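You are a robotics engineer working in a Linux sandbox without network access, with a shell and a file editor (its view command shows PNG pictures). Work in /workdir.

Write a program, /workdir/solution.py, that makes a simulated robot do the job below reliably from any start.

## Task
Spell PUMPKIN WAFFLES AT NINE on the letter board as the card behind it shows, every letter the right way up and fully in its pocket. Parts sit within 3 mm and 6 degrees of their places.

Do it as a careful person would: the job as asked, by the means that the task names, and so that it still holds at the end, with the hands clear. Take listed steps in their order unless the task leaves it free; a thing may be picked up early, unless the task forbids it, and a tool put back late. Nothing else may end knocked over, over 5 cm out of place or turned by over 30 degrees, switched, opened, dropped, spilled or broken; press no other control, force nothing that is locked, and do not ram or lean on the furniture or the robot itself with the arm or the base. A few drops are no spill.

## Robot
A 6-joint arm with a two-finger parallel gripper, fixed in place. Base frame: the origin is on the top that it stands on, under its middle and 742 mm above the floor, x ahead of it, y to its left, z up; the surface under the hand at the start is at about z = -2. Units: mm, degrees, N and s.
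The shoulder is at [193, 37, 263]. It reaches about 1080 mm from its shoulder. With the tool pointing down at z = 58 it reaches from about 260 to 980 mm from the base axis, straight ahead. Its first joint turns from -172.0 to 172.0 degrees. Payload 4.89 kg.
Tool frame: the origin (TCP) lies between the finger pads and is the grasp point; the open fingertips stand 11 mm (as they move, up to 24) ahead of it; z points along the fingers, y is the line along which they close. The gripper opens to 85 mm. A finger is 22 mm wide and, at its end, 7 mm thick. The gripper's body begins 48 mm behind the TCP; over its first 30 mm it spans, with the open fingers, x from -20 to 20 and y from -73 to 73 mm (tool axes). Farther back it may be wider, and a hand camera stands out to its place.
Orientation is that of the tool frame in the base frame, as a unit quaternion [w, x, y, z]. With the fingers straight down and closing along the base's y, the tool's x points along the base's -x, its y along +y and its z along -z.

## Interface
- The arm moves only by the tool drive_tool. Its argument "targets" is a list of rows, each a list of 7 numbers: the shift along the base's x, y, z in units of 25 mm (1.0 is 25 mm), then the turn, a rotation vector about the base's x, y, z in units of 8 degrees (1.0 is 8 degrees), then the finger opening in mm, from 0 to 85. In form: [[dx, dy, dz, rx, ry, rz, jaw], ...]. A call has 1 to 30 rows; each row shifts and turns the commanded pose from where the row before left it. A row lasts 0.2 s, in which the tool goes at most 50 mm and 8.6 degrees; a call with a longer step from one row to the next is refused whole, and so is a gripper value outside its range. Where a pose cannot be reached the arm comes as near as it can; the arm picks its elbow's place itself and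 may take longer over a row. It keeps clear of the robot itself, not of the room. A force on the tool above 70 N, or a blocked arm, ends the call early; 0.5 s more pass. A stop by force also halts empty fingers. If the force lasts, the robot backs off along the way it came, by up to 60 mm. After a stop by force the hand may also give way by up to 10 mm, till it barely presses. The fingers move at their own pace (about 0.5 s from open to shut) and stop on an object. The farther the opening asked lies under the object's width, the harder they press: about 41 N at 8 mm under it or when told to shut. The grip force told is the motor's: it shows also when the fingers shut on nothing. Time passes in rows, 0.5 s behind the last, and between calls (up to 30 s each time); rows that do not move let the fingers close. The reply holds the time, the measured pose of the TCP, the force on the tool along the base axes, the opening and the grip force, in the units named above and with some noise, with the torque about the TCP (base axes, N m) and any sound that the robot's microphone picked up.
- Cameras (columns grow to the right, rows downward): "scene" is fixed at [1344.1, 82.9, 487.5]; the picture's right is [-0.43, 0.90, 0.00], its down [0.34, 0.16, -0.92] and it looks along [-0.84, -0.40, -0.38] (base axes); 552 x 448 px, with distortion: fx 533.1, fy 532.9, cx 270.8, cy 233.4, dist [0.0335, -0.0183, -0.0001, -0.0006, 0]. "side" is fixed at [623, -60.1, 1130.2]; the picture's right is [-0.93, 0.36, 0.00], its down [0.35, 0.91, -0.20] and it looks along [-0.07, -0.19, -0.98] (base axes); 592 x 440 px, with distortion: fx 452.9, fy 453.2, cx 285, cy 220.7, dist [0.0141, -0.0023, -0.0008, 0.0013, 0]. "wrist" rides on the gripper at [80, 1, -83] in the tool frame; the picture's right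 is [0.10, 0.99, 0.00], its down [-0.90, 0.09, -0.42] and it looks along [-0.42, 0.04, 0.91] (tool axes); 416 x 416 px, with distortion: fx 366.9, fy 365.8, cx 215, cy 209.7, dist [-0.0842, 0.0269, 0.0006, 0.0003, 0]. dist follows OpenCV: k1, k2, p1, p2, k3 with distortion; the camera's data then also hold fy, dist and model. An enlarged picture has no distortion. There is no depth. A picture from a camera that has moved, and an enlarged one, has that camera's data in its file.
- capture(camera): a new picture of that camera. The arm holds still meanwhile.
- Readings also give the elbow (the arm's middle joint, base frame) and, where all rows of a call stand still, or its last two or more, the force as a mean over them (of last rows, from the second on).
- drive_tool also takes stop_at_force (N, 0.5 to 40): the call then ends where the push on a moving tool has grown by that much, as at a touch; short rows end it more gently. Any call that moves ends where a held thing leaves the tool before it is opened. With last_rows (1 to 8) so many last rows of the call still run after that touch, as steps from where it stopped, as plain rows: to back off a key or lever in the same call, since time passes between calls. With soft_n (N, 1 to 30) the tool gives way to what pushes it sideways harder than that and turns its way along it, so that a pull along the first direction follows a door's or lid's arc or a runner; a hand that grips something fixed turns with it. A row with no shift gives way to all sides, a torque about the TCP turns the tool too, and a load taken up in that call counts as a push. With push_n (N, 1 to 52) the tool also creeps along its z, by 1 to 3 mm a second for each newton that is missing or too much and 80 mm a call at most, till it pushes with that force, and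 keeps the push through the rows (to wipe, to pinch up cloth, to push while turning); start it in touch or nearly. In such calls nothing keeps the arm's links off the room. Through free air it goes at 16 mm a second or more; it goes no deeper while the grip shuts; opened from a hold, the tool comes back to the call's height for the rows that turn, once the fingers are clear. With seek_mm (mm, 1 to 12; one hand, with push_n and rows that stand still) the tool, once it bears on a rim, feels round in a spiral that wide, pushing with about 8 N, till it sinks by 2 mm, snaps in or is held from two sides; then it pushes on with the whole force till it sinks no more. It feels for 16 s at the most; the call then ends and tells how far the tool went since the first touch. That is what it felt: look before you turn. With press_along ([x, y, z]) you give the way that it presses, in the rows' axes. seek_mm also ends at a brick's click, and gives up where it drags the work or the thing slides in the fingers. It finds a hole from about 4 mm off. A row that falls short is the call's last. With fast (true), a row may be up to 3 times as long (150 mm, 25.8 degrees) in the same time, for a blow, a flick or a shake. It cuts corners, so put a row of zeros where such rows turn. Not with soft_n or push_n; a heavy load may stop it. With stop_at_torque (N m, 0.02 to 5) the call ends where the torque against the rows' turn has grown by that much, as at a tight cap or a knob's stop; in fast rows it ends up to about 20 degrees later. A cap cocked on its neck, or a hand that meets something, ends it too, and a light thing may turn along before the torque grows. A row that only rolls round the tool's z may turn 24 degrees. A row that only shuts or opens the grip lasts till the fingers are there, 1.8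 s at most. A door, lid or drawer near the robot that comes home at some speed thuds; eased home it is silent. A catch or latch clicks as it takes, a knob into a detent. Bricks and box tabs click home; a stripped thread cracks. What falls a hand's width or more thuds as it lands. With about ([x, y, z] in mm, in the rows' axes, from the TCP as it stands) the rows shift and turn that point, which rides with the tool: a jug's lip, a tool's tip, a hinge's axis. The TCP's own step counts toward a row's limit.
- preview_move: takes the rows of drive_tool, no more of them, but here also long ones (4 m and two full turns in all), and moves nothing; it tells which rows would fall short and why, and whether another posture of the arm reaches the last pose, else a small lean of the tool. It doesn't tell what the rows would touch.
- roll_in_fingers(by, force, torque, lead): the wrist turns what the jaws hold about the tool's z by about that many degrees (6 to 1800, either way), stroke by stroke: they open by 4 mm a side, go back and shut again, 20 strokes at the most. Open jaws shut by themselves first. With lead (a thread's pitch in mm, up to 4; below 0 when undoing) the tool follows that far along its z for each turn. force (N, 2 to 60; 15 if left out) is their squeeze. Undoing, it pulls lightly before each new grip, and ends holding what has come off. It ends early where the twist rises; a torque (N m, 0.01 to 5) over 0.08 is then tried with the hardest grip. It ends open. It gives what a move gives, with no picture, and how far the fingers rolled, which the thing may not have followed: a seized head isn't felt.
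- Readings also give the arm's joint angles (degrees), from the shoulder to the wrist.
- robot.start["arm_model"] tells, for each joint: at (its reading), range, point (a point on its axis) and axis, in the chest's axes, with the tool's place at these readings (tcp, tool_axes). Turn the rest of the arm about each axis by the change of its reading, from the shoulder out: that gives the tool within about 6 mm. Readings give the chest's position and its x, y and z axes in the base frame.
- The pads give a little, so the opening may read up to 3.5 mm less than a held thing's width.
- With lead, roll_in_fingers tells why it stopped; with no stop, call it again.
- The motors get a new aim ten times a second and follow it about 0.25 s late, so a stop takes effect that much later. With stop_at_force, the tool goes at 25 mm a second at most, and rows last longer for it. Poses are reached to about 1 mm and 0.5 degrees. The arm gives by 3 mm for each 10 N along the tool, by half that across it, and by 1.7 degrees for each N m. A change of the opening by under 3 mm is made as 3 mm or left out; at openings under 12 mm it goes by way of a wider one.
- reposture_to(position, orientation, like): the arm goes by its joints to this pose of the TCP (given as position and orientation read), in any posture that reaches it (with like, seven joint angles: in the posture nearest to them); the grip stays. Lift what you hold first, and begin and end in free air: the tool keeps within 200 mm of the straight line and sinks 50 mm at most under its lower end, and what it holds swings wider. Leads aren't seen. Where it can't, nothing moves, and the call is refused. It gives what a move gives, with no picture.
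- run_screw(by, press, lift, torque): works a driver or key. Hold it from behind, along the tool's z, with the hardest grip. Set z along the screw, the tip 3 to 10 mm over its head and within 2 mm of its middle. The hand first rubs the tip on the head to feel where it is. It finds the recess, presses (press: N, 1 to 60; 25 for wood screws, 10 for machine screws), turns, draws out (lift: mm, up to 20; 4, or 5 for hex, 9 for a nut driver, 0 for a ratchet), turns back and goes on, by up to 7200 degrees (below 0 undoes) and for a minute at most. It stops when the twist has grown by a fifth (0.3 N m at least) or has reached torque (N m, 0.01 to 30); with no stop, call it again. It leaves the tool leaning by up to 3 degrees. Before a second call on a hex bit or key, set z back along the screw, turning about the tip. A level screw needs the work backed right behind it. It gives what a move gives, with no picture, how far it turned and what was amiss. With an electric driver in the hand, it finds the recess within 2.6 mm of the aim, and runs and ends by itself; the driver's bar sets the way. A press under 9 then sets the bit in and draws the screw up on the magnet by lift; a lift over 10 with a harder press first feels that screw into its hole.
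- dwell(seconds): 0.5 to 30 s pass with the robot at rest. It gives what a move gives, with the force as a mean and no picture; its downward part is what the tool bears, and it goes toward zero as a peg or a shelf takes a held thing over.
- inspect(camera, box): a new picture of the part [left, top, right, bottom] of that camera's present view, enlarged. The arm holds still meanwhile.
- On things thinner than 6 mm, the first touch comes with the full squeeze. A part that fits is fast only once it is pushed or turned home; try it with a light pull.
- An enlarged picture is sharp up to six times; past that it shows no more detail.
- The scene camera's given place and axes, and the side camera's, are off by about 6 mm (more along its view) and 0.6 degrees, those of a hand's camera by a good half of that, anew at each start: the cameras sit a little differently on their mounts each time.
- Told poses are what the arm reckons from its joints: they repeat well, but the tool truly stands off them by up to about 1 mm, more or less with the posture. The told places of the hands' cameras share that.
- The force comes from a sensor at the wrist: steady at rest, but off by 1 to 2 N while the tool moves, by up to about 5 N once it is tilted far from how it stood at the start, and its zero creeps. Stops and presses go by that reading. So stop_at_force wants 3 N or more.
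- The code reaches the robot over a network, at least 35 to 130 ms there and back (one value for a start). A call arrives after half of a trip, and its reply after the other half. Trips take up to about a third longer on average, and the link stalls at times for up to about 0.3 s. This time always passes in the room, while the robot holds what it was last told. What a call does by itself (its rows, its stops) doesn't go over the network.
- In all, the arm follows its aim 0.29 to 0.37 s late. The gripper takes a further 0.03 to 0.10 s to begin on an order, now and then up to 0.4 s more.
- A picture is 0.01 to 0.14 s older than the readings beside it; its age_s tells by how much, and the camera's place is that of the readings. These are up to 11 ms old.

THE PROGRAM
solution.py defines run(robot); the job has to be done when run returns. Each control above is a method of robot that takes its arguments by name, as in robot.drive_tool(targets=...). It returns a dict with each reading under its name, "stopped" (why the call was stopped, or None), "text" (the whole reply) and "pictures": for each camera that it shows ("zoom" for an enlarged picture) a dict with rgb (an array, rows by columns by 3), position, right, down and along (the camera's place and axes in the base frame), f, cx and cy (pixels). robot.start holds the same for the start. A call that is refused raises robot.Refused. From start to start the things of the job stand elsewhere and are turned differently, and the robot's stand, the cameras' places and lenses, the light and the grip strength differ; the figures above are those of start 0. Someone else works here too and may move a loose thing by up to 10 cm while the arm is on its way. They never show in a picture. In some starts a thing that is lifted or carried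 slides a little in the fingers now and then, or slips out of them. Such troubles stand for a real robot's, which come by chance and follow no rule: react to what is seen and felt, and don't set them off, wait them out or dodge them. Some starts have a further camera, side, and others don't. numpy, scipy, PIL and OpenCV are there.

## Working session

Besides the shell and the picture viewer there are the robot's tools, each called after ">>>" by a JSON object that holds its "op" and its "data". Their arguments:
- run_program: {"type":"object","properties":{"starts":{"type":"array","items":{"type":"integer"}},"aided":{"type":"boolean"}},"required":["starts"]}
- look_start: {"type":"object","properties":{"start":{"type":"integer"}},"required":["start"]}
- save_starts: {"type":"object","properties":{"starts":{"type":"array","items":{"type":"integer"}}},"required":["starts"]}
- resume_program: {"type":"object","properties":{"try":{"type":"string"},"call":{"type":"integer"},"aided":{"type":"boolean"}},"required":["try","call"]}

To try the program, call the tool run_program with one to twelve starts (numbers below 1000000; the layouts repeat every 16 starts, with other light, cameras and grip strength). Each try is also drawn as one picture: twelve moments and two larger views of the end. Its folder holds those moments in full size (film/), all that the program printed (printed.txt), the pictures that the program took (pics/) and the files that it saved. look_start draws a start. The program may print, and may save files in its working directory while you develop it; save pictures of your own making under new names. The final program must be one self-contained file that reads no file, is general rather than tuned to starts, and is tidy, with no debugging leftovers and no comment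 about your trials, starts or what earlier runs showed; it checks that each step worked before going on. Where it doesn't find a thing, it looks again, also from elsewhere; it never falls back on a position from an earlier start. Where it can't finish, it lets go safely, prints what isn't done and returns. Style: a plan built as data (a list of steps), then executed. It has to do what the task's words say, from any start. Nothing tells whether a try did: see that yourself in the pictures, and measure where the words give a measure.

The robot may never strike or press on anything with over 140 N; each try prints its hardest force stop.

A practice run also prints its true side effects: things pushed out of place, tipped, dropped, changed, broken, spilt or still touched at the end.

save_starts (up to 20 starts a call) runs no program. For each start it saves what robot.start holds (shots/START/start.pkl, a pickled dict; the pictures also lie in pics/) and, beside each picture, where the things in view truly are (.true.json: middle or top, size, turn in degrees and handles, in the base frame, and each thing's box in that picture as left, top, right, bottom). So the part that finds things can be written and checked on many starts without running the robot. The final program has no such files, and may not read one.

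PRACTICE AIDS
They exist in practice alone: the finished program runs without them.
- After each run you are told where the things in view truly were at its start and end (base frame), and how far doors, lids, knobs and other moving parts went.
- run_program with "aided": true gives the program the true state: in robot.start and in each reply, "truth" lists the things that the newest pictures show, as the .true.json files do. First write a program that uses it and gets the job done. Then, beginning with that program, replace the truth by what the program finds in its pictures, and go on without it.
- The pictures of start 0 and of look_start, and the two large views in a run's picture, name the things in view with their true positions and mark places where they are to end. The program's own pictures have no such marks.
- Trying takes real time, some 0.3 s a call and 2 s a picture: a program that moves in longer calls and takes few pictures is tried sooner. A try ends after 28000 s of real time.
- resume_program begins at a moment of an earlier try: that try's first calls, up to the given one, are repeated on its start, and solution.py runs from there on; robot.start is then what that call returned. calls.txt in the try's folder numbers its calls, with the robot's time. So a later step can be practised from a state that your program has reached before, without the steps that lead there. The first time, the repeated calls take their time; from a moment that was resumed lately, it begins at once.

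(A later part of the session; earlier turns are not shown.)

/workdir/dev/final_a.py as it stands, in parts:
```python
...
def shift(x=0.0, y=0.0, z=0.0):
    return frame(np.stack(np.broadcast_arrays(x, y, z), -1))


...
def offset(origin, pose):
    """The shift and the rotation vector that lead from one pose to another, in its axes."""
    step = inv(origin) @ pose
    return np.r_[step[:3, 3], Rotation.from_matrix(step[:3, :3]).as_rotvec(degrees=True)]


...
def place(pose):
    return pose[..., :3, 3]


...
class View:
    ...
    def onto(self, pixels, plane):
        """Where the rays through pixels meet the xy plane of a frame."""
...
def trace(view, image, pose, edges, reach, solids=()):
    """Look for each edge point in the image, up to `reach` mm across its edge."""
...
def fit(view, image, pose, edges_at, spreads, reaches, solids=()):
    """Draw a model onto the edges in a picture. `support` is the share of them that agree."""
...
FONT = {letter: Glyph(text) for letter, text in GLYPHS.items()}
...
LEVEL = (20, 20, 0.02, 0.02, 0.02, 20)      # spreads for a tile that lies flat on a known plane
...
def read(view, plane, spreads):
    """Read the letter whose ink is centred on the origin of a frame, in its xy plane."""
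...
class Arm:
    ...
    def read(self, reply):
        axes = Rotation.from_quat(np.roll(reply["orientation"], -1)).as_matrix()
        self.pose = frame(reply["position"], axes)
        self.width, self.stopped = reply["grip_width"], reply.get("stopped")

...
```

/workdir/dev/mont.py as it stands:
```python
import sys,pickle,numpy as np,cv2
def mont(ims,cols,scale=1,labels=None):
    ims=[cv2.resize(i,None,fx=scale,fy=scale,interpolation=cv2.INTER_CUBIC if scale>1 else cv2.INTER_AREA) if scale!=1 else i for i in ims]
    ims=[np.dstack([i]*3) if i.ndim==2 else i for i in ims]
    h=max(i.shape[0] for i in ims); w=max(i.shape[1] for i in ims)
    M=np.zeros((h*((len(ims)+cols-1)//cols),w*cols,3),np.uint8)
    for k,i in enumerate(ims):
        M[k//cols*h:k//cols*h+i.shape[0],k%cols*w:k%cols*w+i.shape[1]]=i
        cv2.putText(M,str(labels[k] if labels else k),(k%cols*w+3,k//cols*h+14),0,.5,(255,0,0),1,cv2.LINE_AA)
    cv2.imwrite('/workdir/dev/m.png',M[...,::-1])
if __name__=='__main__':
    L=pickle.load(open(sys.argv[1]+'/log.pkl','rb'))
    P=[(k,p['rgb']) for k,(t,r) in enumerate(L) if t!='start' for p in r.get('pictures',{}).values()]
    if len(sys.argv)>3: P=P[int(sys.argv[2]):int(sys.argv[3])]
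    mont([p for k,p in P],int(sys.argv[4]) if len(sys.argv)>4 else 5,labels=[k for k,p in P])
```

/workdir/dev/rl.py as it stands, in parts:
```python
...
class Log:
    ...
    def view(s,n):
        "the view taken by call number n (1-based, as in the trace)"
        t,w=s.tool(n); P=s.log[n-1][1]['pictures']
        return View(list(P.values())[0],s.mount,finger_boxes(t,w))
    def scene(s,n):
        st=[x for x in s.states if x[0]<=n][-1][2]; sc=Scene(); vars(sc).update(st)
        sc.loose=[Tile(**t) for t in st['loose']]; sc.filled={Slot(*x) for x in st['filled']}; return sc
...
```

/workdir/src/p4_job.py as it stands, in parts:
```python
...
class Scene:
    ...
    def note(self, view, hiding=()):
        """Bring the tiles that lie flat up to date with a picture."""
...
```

>>> {"op": "run_program", "data": {"starts": [262,296,313,330,347,364,381,398,415,422,435,452]}}

```text
start 262: the program ran to its end; ended at 658 s after 380 calls; force stops 0; side effects: none; picture: runs/023_start262/film.png
truly, at the start (base frame, mm): letter p tile middle [504.0, 170.0, 1.0], turned 52.0 degrees; letter u tile middle [510.0, -353.0, 1.0], turned 62.0 degrees; letter m tile middle [1017.0, -307.0, 1.0], turned -165.0 degrees; letter p tile middle [465.0, 329.0, 1.0], turned 89.0 degrees; letter k tile middle [697.0, -570.0, 1.0], turned 19.0 degrees; letter i tile middle [864.0, -416.0, 1.0], turned -148.0 degrees; letter n tile middle [712.0, -488.0, 1.0], turned -138.0 degrees; letter w tile middle [444.0, 98.0, 1.0], turned -9.0 degrees; letter a tile middle [919.0, -78.0, 1.0], turned 37.0 degrees; letter f tile middle [613.0, -334.0, 1.0], turned -17.0 degrees; letter f tile middle [503.0, 46.0, 1.0], turned 161.0 degrees; letter l tile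 middle [568.0, 219.0, 1.0], turned 78.0 degrees; letter e tile middle [422.0, -298.0, 1.0], turned 103.0 degrees; letter s tile middle [437.0, 196.0, 1.0], turned 62.0 degrees; letter a tile middle [662.0, 108.0, 1.0], turned -110.0 degrees; letter t tile middle [701.0, -340.0, 1.0], turned -174.0 degrees
truly, at the end (base frame, mm): letter p tile middle [506.0, -78.0, 59.0], turned 9.0 degrees; letter u tile middle [544.0, -73.0, 59.0], turned 9.0 degrees; letter m tile middle [581.0, -67.0, 59.0], turned 8.0 degrees; letter p tile middle [619.0, -62.0, 59.0], turned 8.0 degrees; letter k tile middle [656.0, -56.0, 59.0], turned 9.0 degrees; letter i tile middle [695.0, -51.0, 59.0], turned 8.0 degrees; letter n tile middle [638.0, -191.0, 31.0], turned 8.0 degrees; letter w tile middle [515.0, -143.0, 45.0], turned 8.0 degrees; letter a tile middle [553.0, -138.0, 45.0], turned 8.0 degrees; letter f tile middle [590.0, -132.0, 45.0], turned 8.0 degrees; letter f tile middle [629.0, -127.0, 45.0], turned 8.0 degrees; letter l tile middle [667.0, -121.0, 45.0], turned 8.0 degrees; letter e tile middle [704.0, -115.0, 45.0], turned 8.0 degrees; letter s tile middle [742.0, -110.0, 45.0], turned 8.0 degrees; letter a tile middle [526.0, -208.0, 31.0], turned 9.0 degrees; letter t tile middle [562.0, -203.0, 31.0], turned 8.0 degrees
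Setback in 'put M in row 1, pocket 3': the fingers did not get hold of its tile
Done.

start 296: the program ran to its end; ended at 622 s after 354 calls; force stops 0; side effects: none; picture: runs/023_start296/film.png
truly, at the start (base frame, mm): letter p tile middle [392.0, 221.0, 4.0], turned 101.0 degrees; letter u tile middle [332.0, -327.0, 4.0], turned 83.0 degrees; letter m tile middle [300.0, 163.0, 4.0], turned -126.0 degrees; letter p tile middle [653.0, -454.0, 4.0], turned 37.0 degrees; letter k tile middle [667.0, -514.0, 4.0], turned 100.0 degrees; letter i tile middle [869.0, -546.0, 4.0], turned 60.0 degrees; letter n tile middle [409.0, 49.0, 4.0], turned 148.0 degrees; letter w tile middle [592.0, -10.0, 4.0], turned -118.0 degrees; letter a tile middle [844.0, -359.0, 4.0], turned 174.0 degrees; letter f tile middle [758.0, -651.0, 4.0], turned 152.0 degrees; letter f tile middle [771.0, -338.0, 4.0], turned 174.0 degrees; letter l tile middle [444.0, -349.0, 4.0], turned -94.0 degrees; letter e tile middle [341.0, -183.0, 4.0], turned -156.0 degrees; letter s tile middle [908.0, -302.0, 4.0], turned -119.0 degrees; letter a tile middle [299.0, -104.0, 4.0], turned -50.0 degrees; letter t tile middle [524.0, 46.0, 4.0], turned -44.0 degrees
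truly, at the end (base frame, mm): letter p tile middle [605.0, -154.0, 62.0], turned -30.0 degrees; letter u tile middle [539.0, -116.0, 62.0], turned -30.0 degrees; letter m tile middle [572.0, -135.0, 62.0], turned -30.0 degrees; letter p tile middle [506.0, -97.0, 62.0], turned -30.0 degrees; letter k tile middle [638.0, -173.0, 62.0], turned -30.0 degrees; letter i tile middle [573.0, -287.0, 34.0], turned -30.0 degrees; letter n tile middle [704.0, -211.0, 62.0], turned -30.0 degrees; letter w tile middle [474.0, -154.0, 48.0], turned -30.0 degrees; letter a tile middle [506.0, -172.0, 48.0], turned -30.0 degrees; letter f tile middle [572.0, -211.0, 48.0], turned -30.0 degrees; letter f tile middle [539.0, -192.0, 48.0], turned -30.0 degrees; letter l tile middle [605.0, -230.0, 48.0], turned -30.0 degrees; letter e tile middle [638.0, -249.0, 48.0], turned -30.0 degrees; letter s tile middle [671.0, -268.0, 48.0], turned -30.0 degrees; letter a tile middle [441.0, -210.0, 34.0], turned -30.0 degrees; letter t tile middle [473.0, -229.0, 34.0], turned -30.0 degrees
Done.

start 313: the program ran to its end; ended at 638 s after 376 calls; force stops 0; side effects: none; picture: runs/023_start313/film.png
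truly, at the start (base frame, mm): letter p tile middle [392.0, 172.0, 0.0], turned -34.0 degrees; letter u tile middle [787.0, -467.0, 0.0], turned -170.0 degrees; letter m tile middle [822.0, -322.0, 0.0], turned -86.0 degrees; letter p tile middle [185.0, 67.0, 0.0], turned -66.0 degrees; letter k tile middle [340.0, -338.0, 0.0], turned -33.0 degrees; letter i tile middle [463.0, -621.0, 0.0], turned 7.0 degrees; letter n tile middle [542.0, -567.0, 0.0], turned -59.0 degrees; letter w tile middle [684.0, -624.0, 0.0], turned 21.0 degrees; letter a tile middle [776.0, -372.0, 0.0], turned 138.0 degrees; letter f tile middle [263.0, -273.0, 0.0], turned -153.0 degrees; letter f tile middle [690.0, -393.0, 0.0], turned -168.0 degrees; letter l tile middle [402.0, -44.0, 0.0], turned 20.0 degrees; letter e tile middle [892.0, -587.0, 0.0], turned -178.0 degrees; letter s tile middle [557.0, -87.0, 0.0], turned 113.0 degrees; letter a tile middle [912.0, -423.0, 0.0], turned 38.0 degrees; letter t tile middle [698.0, -239.0, 0.0], turned -142.0 degrees
truly, at the end (base frame, mm): letter p tile middle [484.0, -141.0, 58.0], turned -47.0 degrees; letter u tile middle [509.0, -169.0, 57.0], turned -47.0 degrees; letter m tile middle [536.0, -198.0, 57.0], turned -47.0 degrees; letter p tile middle [561.0, -225.0, 57.0], turned -47.0 degrees; letter k tile middle [587.0, -253.0, 57.0], turned -47.0 degrees; letter i tile middle [613.0, -281.0, 57.0], turned -47.0 degrees; letter n tile middle [639.0, -309.0, 57.0], turned -47.0 degrees; letter w tile middle [436.0, -186.0, 44.0], turned -47.0 degrees; letter a tile middle [388.0, -232.0, 30.0], turned -47.0 degrees; letter f tile middle [487.0, -242.0, 43.0], turned -47.0 degrees; letter f tile middle [513.0, -270.0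, 44.0], turned -47.0 degrees; letter l tile middle [539.0, -298.0, 43.0], turned -47.0 degrees; letter e tile middle [543.0, -398.0, 30.0], turned -47.0 degrees; letter s tile middle [591.0, -353.0, 43.0], turned -47.0 degrees; letter a tile middle [461.0, -214.0, 43.0], turned -47.0 degrees; letter t tile middle [413.0, -259.0, 30.0], turned -47.0 degrees
Done.

start 330: the program ran to its end; ended at 630 s after 373 calls; force stops 0; side effects: none; picture: runs/023_start330/film.png
truly, at the start (base frame, mm): letter p tile middle [213.0, 219.0, 5.0], turned -49.0 degrees; letter u tile middle [475.0, -427.0, 5.0], turned 27.0 degrees; letter m tile middle [827.0, -272.0, 5.0], turned 146.0 degrees; letter p tile middle [523.0, 276.0, 5.0], turned -76.0 degrees; letter k tile middle [827.0, -508.0, 5.0], turned 142.0 degrees; letter i tile middle [409.0, 183.0, 5.0], turned 162.0 degrees; letter n tile middle [800.0, -175.0, 5.0], turned -42.0 degrees; letter w tile middle [714.0, -42.0, 5.0], turned 68.0 degrees; letter a tile middle [819.0, -414.0, 5.0], turned 97.0 degrees; letter f tile middle [896.0, -48.0, 5.0], turned -131.0 degrees; letter f tile middle [640.0, -216.0, 5.0], turned 110.0 degrees; letter l tile middle [551.0, -372.0, 5.0], turned -144.0 degrees; letter e tile middle [628.0, -485.0, 5.0], turned -23.0 degrees; letter s tile middle [732.0, -194.0, 5.0], turned 134.0 degrees; letter a tile middle [329.0, 188.0, 5.0], turned 131.0 degrees; letter t tile middle [298.0, -194.0, 5.0], turned 103.0 degrees
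truly, at the end (base frame, mm): letter p tile middle [561.0, -11.0, 63.0], turned -47.0 degrees; letter u tile middle [509.0, 45.0, 63.0], turned -47.0 degrees; letter m tile middle [535.0, 17.0, 63.0], turned -47.0 degrees; letter p tile middle [483.0, 72.0, 63.0], turned -47.0 degrees; letter k tile middle [587.0, -39.0, 63.0], turned -47.0 degrees; letter i tile middle [613.0, -66.0, 63.0], turned -47.0 degrees; letter n tile middle [639.0, -94.0, 63.0], turned -47.0 degrees; letter w tile middle [435.0, 27.0, 49.0], turned -47.0 degrees; letter a tile middle [387.0, -17.0, 35.0], turned -47.0 degrees; letter f tile middle [513.0, -56.0, 49.0], turned -47.0 degrees; letter f tile middle [488.0, -28.0, 49.0], turned -47.0 degrees; letter l tile middle [539.0, -83.0, 49.0], turned -47.0 degrees; letter e tile middle [565.0, -111.0, 49.0], turned -47.0 degrees; letter s tile middle [591.0, -139.0, 49.0], turned -47.0 degrees; letter a tile middle [461.0, 0.0, 49.0], turned -47.0 degrees; letter t tile middle [413.0, -44.0, 35.0], turned -47.0 degrees
Done.

start 347: the program ran to its end; ended at 731 s after 423 calls; force stops 0; side effects: none; picture: runs/023_start347/film.png
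truly, at the start (base frame, mm): letter p tile middle [366.0, 171.0, 6.0], turned 115.0 degrees; letter u tile middle [557.0, 30.0, 6.0], turned 143.0 degrees; letter m tile middle [853.0, -477.0, 6.0], turned -173.0 degrees; letter p tile middle [331.0, -57.0, 6.0], turned -147.0 degrees; letter k tile middle [874.0, -365.0, 6.0], turned -61.0 degrees; letter i tile middle [514.0, -468.0, 6.0], turned -129.0 degrees; letter n tile middle [684.0, -443.0, 6.0], turned 58.0 degrees; letter w tile middle [919.0, -237.0, 6.0], turned -43.0 degrees; letter a tile middle [705.0, -545.0, 6.0], turned 70.0 degrees; letter f tile middle [797.0, -606.0, 6.0], turned -168.0 degrees; letter f tile middle [488.0, 126.0, 6.0], turned -33.0 degrees; letter l tile middle [976.0, -375.0, 6.0], turned -88.0 degrees; letter e tile middle [281.0, -302.0, 6.0], turned 96.0 degrees; letter s tile middle [914.0, -132.0, 6.0], turned -90.0 degrees; letter a tile middle [749.0, -137.0, 6.0], turned -24.0 degrees; letter t tile middle [733.0, -378.0, 6.0], turned -169.0 degrees
truly, at the end (base frame, mm): letter p tile middle [560.0, -82.0, 63.0], turned -56.0 degrees; letter u tile middle [581.0, -112.0, 64.0], turned -57.0 degrees; letter m tile middle [602.0, -144.0, 63.0], turned -56.0 degrees; letter p tile middle [623.0, -176.0, 63.0], turned -56.0 degrees; letter k tile middle [644.0, -207.0, 63.0], turned -56.0 degrees; letter i tile middle [665.0, -239.0, 63.0], turned -56.0 degrees; letter n tile middle [687.0, -271.0, 63.0], turned -56.0 degrees; letter w tile middle [505.0, -118.0, 49.0], turned -56.0 degrees; letter a tile middle [526.0, -149.0, 49.0], turned -56.0 degrees; letter f tile middle [569.0, -213.0, 49.0], turned -56.0 degrees; letter f tile middle [547.0, -181.0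, 49.0], turned -56.0 degrees; letter l tile middle [590.0, -244.0, 49.0], turned -56.0 degrees; letter e tile middle [578.0, -343.0, 36.0], turned -56.0 degrees; letter s tile middle [633.0, -307.0, 50.0], turned -56.0 degrees; letter a tile middle [451.0, -154.0, 36.0], turned -56.0 degrees; letter t tile middle [472.0, -186.0, 36.0], turned -56.0 degrees
Setback in 'put P in row 1, pocket 4': the P slipped out of the fingers
Done.

start 364: the program ran to its end; ended at 714 s after 437 calls; force stops 0; side effects: none; picture: runs/023_start364/film.png
truly, at the start (base frame, mm): letter p tile middle [496.0, 112.0, 3.0], turned -66.0 degrees; letter u tile middle [775.0, -225.0, 3.0], turned -59.0 degrees; letter m tile middle [719.0, -418.0, 3.0], turned 166.0 degrees; letter p tile middle [385.0, -325.0, 3.0], turned -131.0 degrees; letter k tile middle [443.0, 175.0, 3.0], turned -146.0 degrees; letter i tile middle [397.0, 82.0, 3.0], turned 83.0 degrees; letter n tile middle [755.0, -685.0, 3.0], turned 151.0 degrees; letter w tile middle [626.0, -454.0, 3.0], turned -42.0 degrees; letter a tile middle [370.0, 170.0, 3.0], turned -79.0 degrees; letter f tile middle [438.0, -499.0, 3.0], turned -176.0 degrees; letter f tile middle [338.0, 46.0, 3.0], turned -57.0 degrees; letter l tile middle [358.0, -147.0, 3.0], turned -112.0 degrees; letter e tile middle [862.0, -425.0, 3.0], turned 34.0 degrees; letter s tile middle [926.0, -433.0, 3.0], turned 27.0 degrees; letter a tile middle [334.0, -262.0, 3.0], turned 28.0 degrees; letter t tile middle [291.0, 102.0, 3.0], turned 148.0 degrees
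truly, at the end (base frame, mm): letter p tile middle [613.0, -242.0, 61.0], turned -82.0 degrees; letter u tile middle [603.0, -166.0, 60.0], turned -82.0 degrees; letter m tile middle [608.0, -204.0, 61.0], turned -82.0 degrees; letter p tile middle [598.0, -128.0, 61.0], turned -82.0 degrees; letter k tile middle [618.0, -279.0, 61.0], turned -82.0 degrees; letter i tile middle [623.0, -316.0, 61.0], turned -82.0 degrees; letter n tile middle [493.0, -334.0, 33.0], turned -82.0 degrees; letter w tile middle [533.0, -138.0, 47.0], turned -82.0 degrees; letter a tile middle [468.0, -147.0, 33.0], turned -82.0 degrees; letter f tile middle [543.0, -213.0, 47.0], turned -82.0 degrees; letter f tile middle [548.0, -250.0, 47.0], turned -82.0 degrees; letter l tile middle [553.0, -288.0, 47.0], turned -82.0 degrees; letter e tile middle [498.0, -372.0, 33.0], turned -82.0 degrees; letter s tile middle [563.0, -363.0, 47.0], turned -82.0 degrees; letter a tile middle [538.0, -175.0, 47.0], turned -82.0 degrees; letter t tile middle [474.0, -184.0, 33.0], turned -82.0 degrees
Done.

start 381: the program ran to its end; ended at 711 s after 410 calls; force stops 0; side effects: none; picture: runs/023_start381/film.png
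truly, at the start (base frame, mm): letter p tile middle [527.0, -313.0, 6.0], turned 156.0 degrees; letter u tile middle [421.0, 275.0, 6.0], turned 146.0 degrees; letter m tile middle [685.0, -296.0, 6.0], turned -29.0 degrees; letter p tile middle [912.0, -398.0, 6.0], turned -108.0 degrees; letter k tile middle [361.0, -196.0, 6.0], turned -146.0 degrees; letter i tile middle [612.0, -346.0, 6.0], turned 87.0 degrees; letter n tile middle [707.0, -387.0, 6.0], turned 159.0 degrees; letter w tile middle [414.0, 135.0, 6.0], turned 98.0 degrees; letter a tile middle [370.0, 321.0, 6.0], turned -163.0 degrees; letter f tile middle [474.0, 166.0, 6.0], turned 89.0 degrees; letter f tile middle [832.0, -115.0, 6.0], turned 144.0 degrees; letter l tile middle [270.0, 132.0, 6.0], turned 178.0 degrees; letter e tile middle [848.0, -236.0, 6.0], turned 65.0 degrees; letter s tile middle [612.0, -509.0, 6.0], turned 129.0 degrees; letter a tile middle [913.0, -260.0, 6.0], turned -154.0 degrees; letter t tile middle [341.0, 75.0, 6.0], turned -122.0 degrees
truly, at the end (base frame, mm): letter p tile middle [502.0, 49.0, 64.0], turned -42.0 degrees; letter u tile middle [531.0, 24.0, 64.0], turned -42.0 degrees; letter m tile middle [559.0, -1.0, 64.0], turned -42.0 degrees; letter p tile middle [587.0, -27.0, 64.0], turned -42.0 degrees; letter k tile middle [616.0, -52.0, 64.0], turned -42.0 degrees; letter i tile middle [644.0, -77.0, 64.0], turned -42.0 degrees; letter n tile middle [673.0, -103.0, 64.0], turned -42.0 degrees; letter w tile middle [459.0, 0.0, 50.0], turned -42.0 degrees; letter a tile middle [415.0, -50.0, 36.0], turned -42.0 degrees; letter f tile middle [544.0, -76.0, 50.0], turned -42.0 degrees; letter f tile middle [515.0, -51.0, 50.0], turned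 -42.0 degrees; letter l tile middle [573.0, -101.0, 50.0], turned -42.0 degrees; letter e tile middle [600.0, -126.0, 50.0], turned -42.0 degrees; letter s tile middle [630.0, -152.0, 50.0], turned -42.0 degrees; letter a tile middle [488.0, -25.0, 50.0], turned -42.0 degrees; letter t tile middle [443.0, -74.0, 36.0], turned -42.0 degrees
Setback in 'put I in row 1, pocket 6': the fingers did not get hold of its tile
Setback in 'put N in row 3, pocket 6': the N slipped out of the fingers
Setback in 'put N in row 3, pocket 6': the N slipped out of the fingers
Done.

start 398: the program ran to its end; ended at 638 s after 367 calls; force stops 0; side effects: none; picture: runs/023_start398/film.png
truly, at the start (base frame, mm): letter p tile middle [504.0, 135.0, 5.0], turned 3.0 degrees; letter u tile middle [974.0, -375.0, 5.0], turned 33.0 degrees; letter m tile middle [869.0, -423.0, 5.0], turned 45.0 degrees; letter p tile middle [761.0, -617.0, 5.0], turned 104.0 degrees; letter k tile middle [660.0, -79.0, 5.0], turned -86.0 degrees; letter i tile middle [415.0, 220.0, 5.0], turned 6.0 degrees; letter n tile middle [572.0, -443.0, 5.0], turned 85.0 degrees; letter w tile middle [966.0, -478.0, 5.0], turned -149.0 degrees; letter a tile middle [363.0, 33.0, 5.0], turned -74.0 degrees; letter f tile middle [649.0, -363.0, 5.0], turned 124.0 degrees; letter f tile middle [826.0, -247.0, 5.0], turned 117.0 degrees; letter l tile middle [475.0, -457.0, 5.0], turned 133.0 degrees; letter e tile middle [559.0, 175.0, 5.0], turned -141.0 degrees; letter s tile middle [280.0, 223.0, 5.0], turned -54.0 degrees; letter a tile middle [253.0, 74.0, 5.0], turned -172.0 degrees; letter t tile middle [400.0, -49.0, 5.0], turned -82.0 degrees
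truly, at the end (base frame, mm): letter p tile middle [504.0, -74.0, 62.0], turned -45.0 degrees; letter u tile middle [531.0, -100.0, 62.0], turned -45.0 degrees; letter m tile middle [558.0, -127.0, 62.0], turned -45.0 degrees; letter p tile middle [585.0, -153.0, 62.0], turned -45.0 degrees; letter k tile middle [612.0, -180.0, 62.0], turned -45.0 degrees; letter i tile middle [520.0, -274.0, 35.0], turned -45.0 degrees; letter n tile middle [547.0, -300.0, 35.0], turned -45.0 degrees; letter w tile middle [458.0, -120.0, 49.0], turned -45.0 degrees; letter a tile middle [485.0, -147.0, 49.0], turned -45.0 degrees; letter f tile middle [540.0, -201.0, 49.0], turned -45.0 degrees; letter f tile middle [512.0, -174.0, 49.0], turned -45.0 degrees; letter l tile middle [566.0, -227.0, 49.0], turned -45.0 degrees; letter e tile middle [574.0, -327.0, 35.0], turned -45.0 degrees; letter s tile middle [620.0, -280.0, 49.0], turned -45.0 degrees; letter a tile middle [412.0, -167.0, 35.0], turned -45.0 degrees; letter t tile middle [439.0, -194.0, 35.0], turned -45.0 degrees
Done.

start 415: the program ran to its end; ended at 629 s after 370 calls; force stops 0; side effects: none; picture: runs/023_start415/film.png
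truly, at the start (base frame, mm): letter p tile middle [366.0, 313.0, 0.0], turned 137.0 degrees; letter u tile middle [476.0, 146.0, 0.0], turned -145.0 degrees; letter m tile middle [362.0, 46.0, 0.0], turned 126.0 degrees; letter p tile middle [516.0, 255.0, 0.0], turned 141.0 degrees; letter k tile middle [924.0, -247.0, 0.0], turned -91.0 degrees; letter i tile middle [288.0, -77.0, 0.0], turned 33.0 degrees; letter n tile middle [289.0, 181.0, 0.0], turned 93.0 degrees; letter w tile middle [559.0, 93.0, 0.0], turned 93.0 degrees; letter a tile middle [954.0, -325.0, 0.0], turned 176.0 degrees; letter f tile middle [514.0, -593.0, 0.0], turned 38.0 degrees; letter f tile middle [740.0, -538.0, 0.0], turned 1.0 degrees; letter l tile middle [304.0, -201.0, 0.0], turned -92.0 degrees; letter e tile middle [668.0, -328.0, 0.0], turned -74.0 degrees; letter s tile middle [255.0, 260.0, 0.0], turned 8.0 degrees; letter a tile middle [813.0, -375.0, 0.0], turned 39.0 degrees; letter t tile middle [388.0, -245.0, 0.0], turned 38.0 degrees
truly, at the end (base frame, mm): letter p tile middle [554.0, -98.0, 57.0], turned -47.0 degrees; letter u tile middle [503.0, -41.0, 57.0], turned -48.0 degrees; letter m tile middle [528.0, -69.0, 57.0], turned -48.0 degrees; letter p tile middle [478.0, -13.0, 57.0], turned -48.0 degrees; letter k tile middle [580.0, -126.0, 57.0], turned -47.0 degrees; letter i tile middle [483.0, -214.0, 30.0], turned -47.0 degrees; letter n tile middle [457.0, -185.0, 30.0], turned -48.0 degrees; letter w tile middle [428.0, -57.0, 43.0], turned -48.0 degrees; letter a tile middle [380.0, -101.0, 30.0], turned -48.0 degrees; letter f tile middle [506.0, -142.0, 43.0], turned -48.0 degrees; letter f tile middle [480.0, -113.0, 43.0], turned -47.0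 degrees; letter l tile middle [531.0, -169.0, 44.0], turned -48.0 degrees; letter e tile middle [557.0, -198.0, 43.0], turned -48.0 degrees; letter s tile middle [582.0, -225.0, 43.0], turned -48.0 degrees; letter a tile middle [454.0, -85.0, 43.0], turned -48.0 degrees; letter t tile middle [406.0, -129.0, 30.0], turned -48.0 degrees
Setback in 'put A in row 3, pocket 1': the A slipped out of the fingers
Done.

start 422: the program ran to its end; ended at 650 s after 366 calls; force stops 0; side effects: none; picture: runs/023_start422/film.png
truly, at the start (base frame, mm): letter p tile middle [504.0, 170.0, 1.0], turned 52.0 degrees; letter u tile middle [510.0, -353.0, 1.0], turned 62.0 degrees; letter m tile middle [1017.0, -307.0, 1.0], turned -165.0 degrees; letter p tile middle [465.0, 329.0, 1.0], turned 89.0 degrees; letter k tile middle [697.0, -570.0, 1.0], turned 19.0 degrees; letter i tile middle [864.0, -416.0, 1.0], turned -148.0 degrees; letter n tile middle [712.0, -488.0, 1.0], turned -138.0 degrees; letter w tile middle [444.0, 98.0, 1.0], turned -9.0 degrees; letter a tile middle [919.0, -78.0, 1.0], turned 37.0 degrees; letter f tile middle [613.0, -334.0, 1.0], turned -17.0 degrees; letter f tile middle [503.0, 46.0, 1.0], turned 161.0 degrees; letter l tile middle [568.0, 219.0, 1.0], turned 78.0 degrees; letter e tile middle [422.0, -298.0, 1.0], turned 103.0 degrees; letter s tile middle [437.0, 196.0, 1.0], turned 62.0 degrees; letter a tile middle [662.0, 108.0, 1.0], turned -110.0 degrees; letter t tile middle [701.0, -340.0, 1.0], turned -174.0 degrees
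truly, at the end (base frame, mm): letter p tile middle [506.0, -78.0, 59.0], turned 8.0 degrees; letter u tile middle [543.0, -73.0, 59.0], turned 9.0 degrees; letter m tile middle [581.0, -67.0, 59.0], turned 9.0 degrees; letter p tile middle [619.0, -62.0, 59.0], turned 9.0 degrees; letter k tile middle [656.0, -56.0, 59.0], turned 8.0 degrees; letter i tile middle [694.0, -51.0, 59.0], turned 8.0 degrees; letter n tile middle [638.0, -191.0, 31.0], turned 8.0 degrees; letter w tile middle [515.0, -143.0, 45.0], turned 8.0 degrees; letter a tile middle [553.0, -138.0, 45.0], turned 8.0 degrees; letter f tile middle [591.0, -132.0, 45.0], turned 8.0 degrees; letter f tile middle [628.0, -126.0, 45.0], turned 8.0 degrees; letter l tile middle [666.0, -121.0, 45.0], turned 8.0 degrees; letter e tile middle [704.0, -115.0, 45.0], turned 8.0 degrees; letter s tile middle [742.0, -110.0, 45.0], turned 8.0 degrees; letter a tile middle [525.0, -208.0, 31.0], turned 8.0 degrees; letter t tile middle [562.0, -203.0, 31.0], turned 8.0 degrees
Done.

start 435: the program ran to its end; ended at 679 s after 387 calls; force stops 0; side effects: none; picture: runs/023_start435/film.png
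truly, at the start (base frame, mm): letter p tile middle [102.0, -441.0, 1.0], turned 104.0 degrees; letter u tile middle [393.0, -292.0, 1.0], turned -67.0 degrees; letter m tile middle [209.0, -241.0, 1.0], turned 16.0 degrees; letter p tile middle [940.0, -286.0, 1.0], turned 94.0 degrees; letter k tile middle [723.0, -52.0, 1.0], turned 153.0 degrees; letter i tile middle [343.0, -542.0, 1.0], turned -135.0 degrees; letter n tile middle [379.0, 20.0, 1.0], turned 122.0 degrees; letter w tile middle [637.0, -90.0, 1.0], turned -109.0 degrees; letter a tile middle [537.0, -76.0, 1.0], turned 37.0 degrees; letter f tile middle [183.0, -389.0, 1.0], turned -65.0 degrees; letter f tile middle [1069.0, -265.0, 1.0], turned 22.0 degrees; letter l tile middle [841.0, -501.0, 1.0], turned 35.0 degrees; letter e tile middle [612.0, -486.0, 1.0], turned -92.0 degrees; letter s tile middle [734.0, -423.0, 1.0], turned -111.0 degrees; letter a tile middle [347.0, -81.0, 1.0], turned 37.0 degrees; letter t tile middle [529.0, -458.0, 1.0], turned 3.0 degrees
truly, at the end (base frame, mm): letter p tile middle [603.0, -341.0, 59.0], turned -173.0 degrees; letter u tile middle [679.0, -333.0, 59.0], turned -174.0 degrees; letter m tile middle [642.0, -338.0, 59.0], turned -174.0 degrees; letter p tile middle [717.0, -329.0, 59.0], turned -173.0 degrees; letter k tile middle [565.0, -346.0, 59.0], turned -173.0 degrees; letter i tile middle [528.0, -350.0, 59.0], turned -173.0 degrees; letter n tile middle [588.0, -212.0, 31.0], turned -173.0 degrees; letter w tile middle [709.0, -263.0, 45.0], turned -173.0 degrees; letter a tile middle [672.0, -268.0, 45.0], turned -174.0 degrees; letter f tile middle [633.0, -272.0, 45.0], turned -173.0 degrees; letter f tile middle [596.0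, -276.0, 45.0], turned -173.0 degrees; letter l tile middle [558.0, -281.0, 45.0], turned -173.0 degrees; letter e tile middle [476.0, -225.0, 31.0], turned -174.0 degrees; letter s tile middle [483.0, -289.0, 45.0], turned -173.0 degrees; letter a tile middle [701.0, -199.0, 31.0], turned -173.0 degrees; letter t tile middle [664.0, -203.0, 31.0], turned -174.0 degrees
Done.

start 452: the program ran to its end; ended at 851 s after 469 calls; force stops 0; side effects: none; picture: runs/023_start452/film.png
truly, at the start (base frame, mm): letter p tile middle [508.0, -45.0, 2.0], turned 84.0 degrees; letter u tile middle [626.0, -646.0, 2.0], turned -69.0 degrees; letter m tile middle [540.0, -674.0, 2.0], turned 71.0 degrees; letter p tile middle [458.0, -784.0, 2.0], turned 96.0 degrees; letter k tile middle [409.0, -134.0, 2.0], turned -17.0 degrees; letter i tile middle [389.0, 14.0, 2.0], turned 160.0 degrees; letter n tile middle [291.0, -647.0, 2.0], turned 33.0 degrees; letter w tile middle [487.0, -615.0, 2.0], turned -48.0 degrees; letter a tile middle [225.0, -834.0, 2.0], turned 80.0 degrees; letter f tile middle [460.0, -946.0, 2.0], turned 121.0 degrees; letter f tile middle [214.0, -197.0, 2.0], turned -109.0 degrees; letter l tile middle [166.0, -634.0, 2.0], turned 164.0 degrees; letter e tile middle [586.0, -476.0, 2.0], turned -27.0 degrees; letter s tile middle [171.0, -305.0, 2.0], turned -74.0 degrees; letter a tile middle [502.0, -168.0, 2.0], turned 147.0 degrees; letter t tile middle [290.0, -837.0, 2.0], turned 101.0 degrees
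truly, at the end (base frame, mm): letter p tile middle [461.0, -412.0, 59.0], turned -76.0 degrees; letter u tile middle [444.0, -338.0, 59.0], turned -77.0 degrees; letter m tile middle [452.0, -375.0, 59.0], turned -77.0 degrees; letter p tile middle [435.0, -301.0, 59.0], turned -76.0 degrees; letter k tile middle [470.0, -448.0, 59.0], turned -77.0 degrees; letter i tile middle [479.0, -486.0, 59.0], turned -77.0 degrees; letter n tile middle [333.0, -442.0, 32.0], turned -77.0 degrees; letter w tile middle [371.0, -316.0, 46.0], turned -77.0 degrees; letter a tile middle [380.0, -353.0, 45.0], turned -77.0 degrees; letter f tile middle [388.0, -390.0, 45.0], turned -77.0 degrees; letter f tile middle [397.0, -426.0, 45.0], turned -77.0 degrees; letter l tile middle [406.0, -464.0, 45.0], turned -77.0 degrees; letter e tile middle [415.0, -500.0, 45.0], turned -77.0 degrees; letter s tile middle [424.0, -537.0, 45.0], turned -77.0 degrees; letter a tile middle [307.0, -331.0, 32.0], turned -77.0 degrees; letter t tile middle [316.0, -368.0, 32.0], turned -77.0 degrees
Setback in 'put P in row 1, pocket 1': the P slipped out of the fingers
Setback in 'put M in row 1, pocket 3': the M slipped out of the fingers
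Done.
```

```bash
cd /workdir/dev && cat > mg.py <<'E'
import sys,re,glob,numpy as np
for d in [d for r in sys.argv[1:] for d in sorted(glob.glob('/workdir/runs/%03d_start*'%int(r)))]:
    t=open(d+'/trace.txt').read(); f=lambda p:[float(x) for x in re.findall(p,t)]
    sec=lambda a:re.findall(r'locate \[.*score (\S+)',t.split('STEP '+a)[1].split('STEP')[0])
    low=[float(m.split()[2]) for m in re.findall(r'touch.*\n.*lowered \[(.*?)\]',t)]
    print(d[23:].ljust(6),'board',sec('find the board')[0],max(f(r'spot_board support (\S+)')[:2]),min(f(r'spot_board support (\S+)')[:2]),'cal',min(f(r'spot_board support (\S+)')[2:]),'card',*sec('find the card'),'|',*sec('measure the card'),'wall',min(f(r'locate_wall.*score (\S+)')),'err',f(r'calibrate n.*err (\S+)'),'held',min(f(r'measure_held True.*score (\S+)')),t.count('measure_held False'),'track',min(f(r'track support (\S+)')),'seat',min(f(r'shows_seated True \w (\S+)')),t.count('shows_seated False'),'rim',sum(z>3.5 for z in low),'sd',t.count('set_down None')-2,'ex',t.count('] examine'),'refind',t.count('refind'))
E
python3 mg.py 20 23; cat > t34.py <<'E'
from rl import *
import glob
for d in sorted(glob.glob('../runs/023_*')):
    L=Log('23_'+d.split('start')[1]); out=[]
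    for l in L.trace:
        m=re.match(r'\[(\d+)\] right_way_up',l)
        if m:
            n=int(m[1]); v=L.view(n); w=L.view(n-1); sc=L.scene(n); sc.loose=[]; sc.note(w)
            c=v.onto(v.size/2,shift(z=sc.level+18))[0]
            if not sc.loose: continue
            t=min(sc.loose,key=lambda t:norm(place(t.pose)-c))
            if t.letter not in 'IN' or norm(place(t.pose)-c)>30: continue
            body = fit(v, v.blue, t.pose, partial(silhouette, v), LEVEL, (2, 1, 0.5)).pose
            ink = fit(v, v.blue, body, lambda _: FONT[t.letter].edges, LEVEL, (1, 0.5)).pose
            r,u=offset(body,ink)[:2]; out.append('%s%.2f'%(t.letter,r-2*u))
    print(d[-9:],*out)
E
python3 t34.py
```

```text
12     board 0.92 1.0 0.13 cal 0.98 card 0.88 | 0.94 wall 0.161 err [0.2] held 0.95 1 track 0.78 seat 0.99 0 rim 0 sd 2 ex 11 refind 0
21     board 0.91 1.0 0.32 cal 0.98 card 0.93 | 0.94 wall 0.1 err [0.18] held 0.92 2 track 0.87 seat 0.99 0 rim 0 sd 2 ex 12 refind 0
33     board 0.96 1.0 0.25 cal 0.98 card 0.87 | 0.94 wall 0.159 err [0.19] held 0.93 6 track 0.75 seat 0.98 0 rim 0 sd 9 ex 18 refind 0
40     board 0.94 1.0 0.32 cal 0.98 card 0.90 | 0.95 wall 0.157 err [0.15] held 0.85 2 track 0.74 seat 0.99 0 rim 0 sd 3 ex 10 refind 0
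262    board 0.92 1.0 0.32 cal 0.96 card 0.83 | 0.83 wall 0.148 err [0.2] held 0.95 0 track 0.83 seat 1.0 0 rim 1 sd 0 ex 1 refind 0
296    board 0.92 1.0 0.32 cal 0.97 card 0.94 | 0.96 wall 0.161 err [0.19] held 0.86 0 track 0.76 seat 1.0 0 rim 0 sd 0 ex 0 refind 0
313    board 0.91 1.0 0.22 cal 0.98 card 0.91 | 0.91 wall 0.135 err [0.15] held 0.93 0 track 0.6 seat 0.98 0 rim 0 sd 2 ex 0 refind 0
330    board 0.94 0.99 0.35 cal 0.96 card 0.92 | 0.93 wall 0.158 err [0.21] held 0.92 0 track 0.72 seat 0.97 0 rim 1 sd 0 ex 0 refind 0
347    board 0.92 1.0 0.33 cal 0.98 card 0.94 | 0.94 wall 0.108 err [0.2] held 0.89 1 track 0.79 seat 1.0 0 rim 0 sd 3 ex 3 refind 0
364    board 0.93 1.0 0.23 cal 0.91 card 0.93 | 0.94 wall 0.14 err [0.24] held 0.93 0 track 0.71 seat 1.0 0 rim 26 sd -1 ex 0 refind 0
381    board 0.83 0.96 0.43 cal 0.92 card 0.82 | 0.85 wall 0.097 err [0.23] held 0.86 0 track 0.75 seat 1.0 0 rim 0 sd 1 ex 1 refind 0
398    board 0.89 1.0 0.25 cal 0.98 card 0.94 | 0.94 wall 0.153 err [0.13] held 0.91 0 track 0.85 seat 1.0 0 rim 1 sd 1 ex 0 refind 0
415    board 0.93 1.0 0.37 cal 0.98 card 0.94 | 0.94 wall 0.072 err [0.15] held 0.95 0 track 0.85 seat 1.0 0 rim 1 sd 0 ex 1 refind 0
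422    board 0.90 1.0 0.3 cal 0.96 card 0.80 | 0.85 wall 0.134 err [0.2] held 0.91 0 track 0.87 seat 1.0 0 rim 0 sd 0 ex 0 refind 0
435    board 0.93 1.0 0.26 cal 0.99 card 0.86 | 0.92 wall 0.125 err [0.29] held 0.93 0 track 0.74 seat 0.96 0 rim 2 sd 2 ex 0 refind 0
452    board 0.86 1.0 0.36 cal 0.97 card 0.94 | 0.94 wall 0.136 err [0.18] held 0.9 0 track 0.77 seat 1.0 0 rim 2 sd 5 ex 2 refind 0
_start262 I-0.11 N0.25 N0.07 I-0.06 N0.20
_start296 I0.10 N0.26 N-0.04 I-0.14 I-0.15 N0.04
_start313 I0.09 N0.25 N0.19 I0.13 N-0.01
_start330 I0.11 N0.32 N0.21 I0.10 N0.27
_start347 I0.06 N-0.08 N0.24 I0.09 N0.07 N0.18
_start364 I-0.02 N0.20 N0.16 I-0.07 N0.29
_start381 I-0.00 I0.71 N0.04 N0.04 N0.20 I-0.29 I0.06 N0.79 N0.12 N0.23 N0.18
_start398 I0.10 N0.22 N0.26 I0.09 N0.23
_start415 I-0.16 N0.27 N0.24 I-0.32 I0.06 N0.03 N0.30
_start422 I-0.10 N0.21 N0.06 I-0.07 N0.16
_start435 I-0.21 N-0.16 N0.00 I1.15 I-0.20 N0.20
_start452 I-0.15 I0.06 N0.04 N0.26 N0.31 I-0.09 I0.10 N0.26
```

```bash
cd /workdir && ls && wc -l src/*.py && ls runs | tail -15 && grep -n -i "rim\|aside\|touch" runs/023_start364/trace.txt | head -60 | cut -c1-200
```

```text
dev
pics
runs
shots
solution.py
src
src_v1
src_v2
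src_v3
start0
  174 src/p1_head.py
  517 src/p2_vision.py
  243 src/p3_arm.py
  846 src/p4_job.py
 1780 total
022_start160
022_start177
022_start262
023_start262
023_start296
023_start313
023_start330
023_start347
023_start364
023_start381
023_start398
023_start415
023_start422
023_start435
023_start452
53:[53]    reply: stopped in row 8: touch {} F [0.7, 0.0, 0.8] w 40.0 t 106.2
65:[67]    reply: stopped in row 8: touch {} F [0.7, -0.2, 0.2] w 40.0 t 127.8
77:[81]    reply: stopped in row 5: touch {} F [-0.3, 0.0, -1.0] w 40.0 t 151.6
80:[84]    reply: stopped in row 6: touch {} F [0.1, 0.6, -1.0] w 40.0 t 155.4
85:[91]    reply: stopped in row 5: touch {} F [0.4, 0.6, 0.1] w 40.0 t 164.6
88:[94]    reply: stopped in row 5: touch {} F [0.5, -0.3, 0.2] w 40.0 t 168.2
91:[97]    reply: stopped in row 9: touch {} F [0.4, -0.3, -0.3] w 40.0 t 172.7
103:[111]    reply: stopped in row 5: touch {} F [0.5, 1.5, -1.2] w 40.0 t 194.9
117:[128]    reply: stopped in row 5: touch {} F [0.4, 0.7, -1.5] w 40.0 t 222.4
120:[131]    reply: stopped in row 5: touch {} F [0.8, 0.3, -0.7] w 40.0 t 226.1
125:[138]    reply: stopped in row 5: touch {} F [0.5, 0.5, -0.8] w 40.0 t 235.5
128:[141]    reply: stopped in row 5: touch {} F [1.0, 0.1, 0.7] w 40.0 t 239.2
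161:[174]    reply: stopped in row 5: touch {} F [0.4, 0.4, -0.5] w 40.0 t 293.9
164:[177]    reply: stopped in row 5: touch {} F [0.4, 0.5, -0.4] w 40.0 t 297.7
169:[184]    reply: stopped in row 5: touch {} F [0.6, 0.1, -0.5] w 40.0 t 306.9
172:[187]    reply: stopped in row 5: touch {} F [0.2, -0.1, 0.0] w 40.0 t 310.6
199:[219]    reply: stopped in row 5: touch {} F [0.9, 1.1, -0.3] w 40.0 t 366.2
202:[222]    reply: stopped in row 4: touch {} F [0.5, 1.1, -1.1] w 40.0 t 369.7
207:[229]    reply: stopped in row 5: touch {} F [0.6, 0.6, -0.4] w 40.0 t 378.7
210:[232]    reply: stopped in row 5: touch {} F [0.6, 0.7, -0.1] w 40.0 t 382.4
261:[291]    reply: stopped in row 5: touch {} F [0.4, 1.5, -0.8] w 40.0 t 480.6
264:[294]    reply: stopped in row 6: touch {} F [1.1, 1.8, -2.1] w 40.0 t 484.5
269:[301]    reply: stopped in row 5: touch {} F [0.5, 1.2, -0.8] w 40.0 t 493.2
272:[304]    reply: stopped in row 5: touch {} F [1.1, -0.1, -0.2] w 40.0 t 496.9
286:[323]    reply: stopped in row 5: touch {} F [1.4, 0.3, -1.5] w 40.0 t 534.7
289:[326]    reply: stopped in row 5: touch {} F [1.1, -0.1, -1.5] w 40.0 t 538.6
294:[333]    reply: stopped in row 5: touch {} F [1.1, 0.7, -2.3] w 40.0 t 548.3
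297:[336]    reply: stopped in row 5: touch {} F [1.6, -0.3, -0.5] w 40.0 t 552.0
311:[353]    reply: stopped in row 4: touch {} F [1.1, 1.1, -2.0] w 40.0 t 578.9
```

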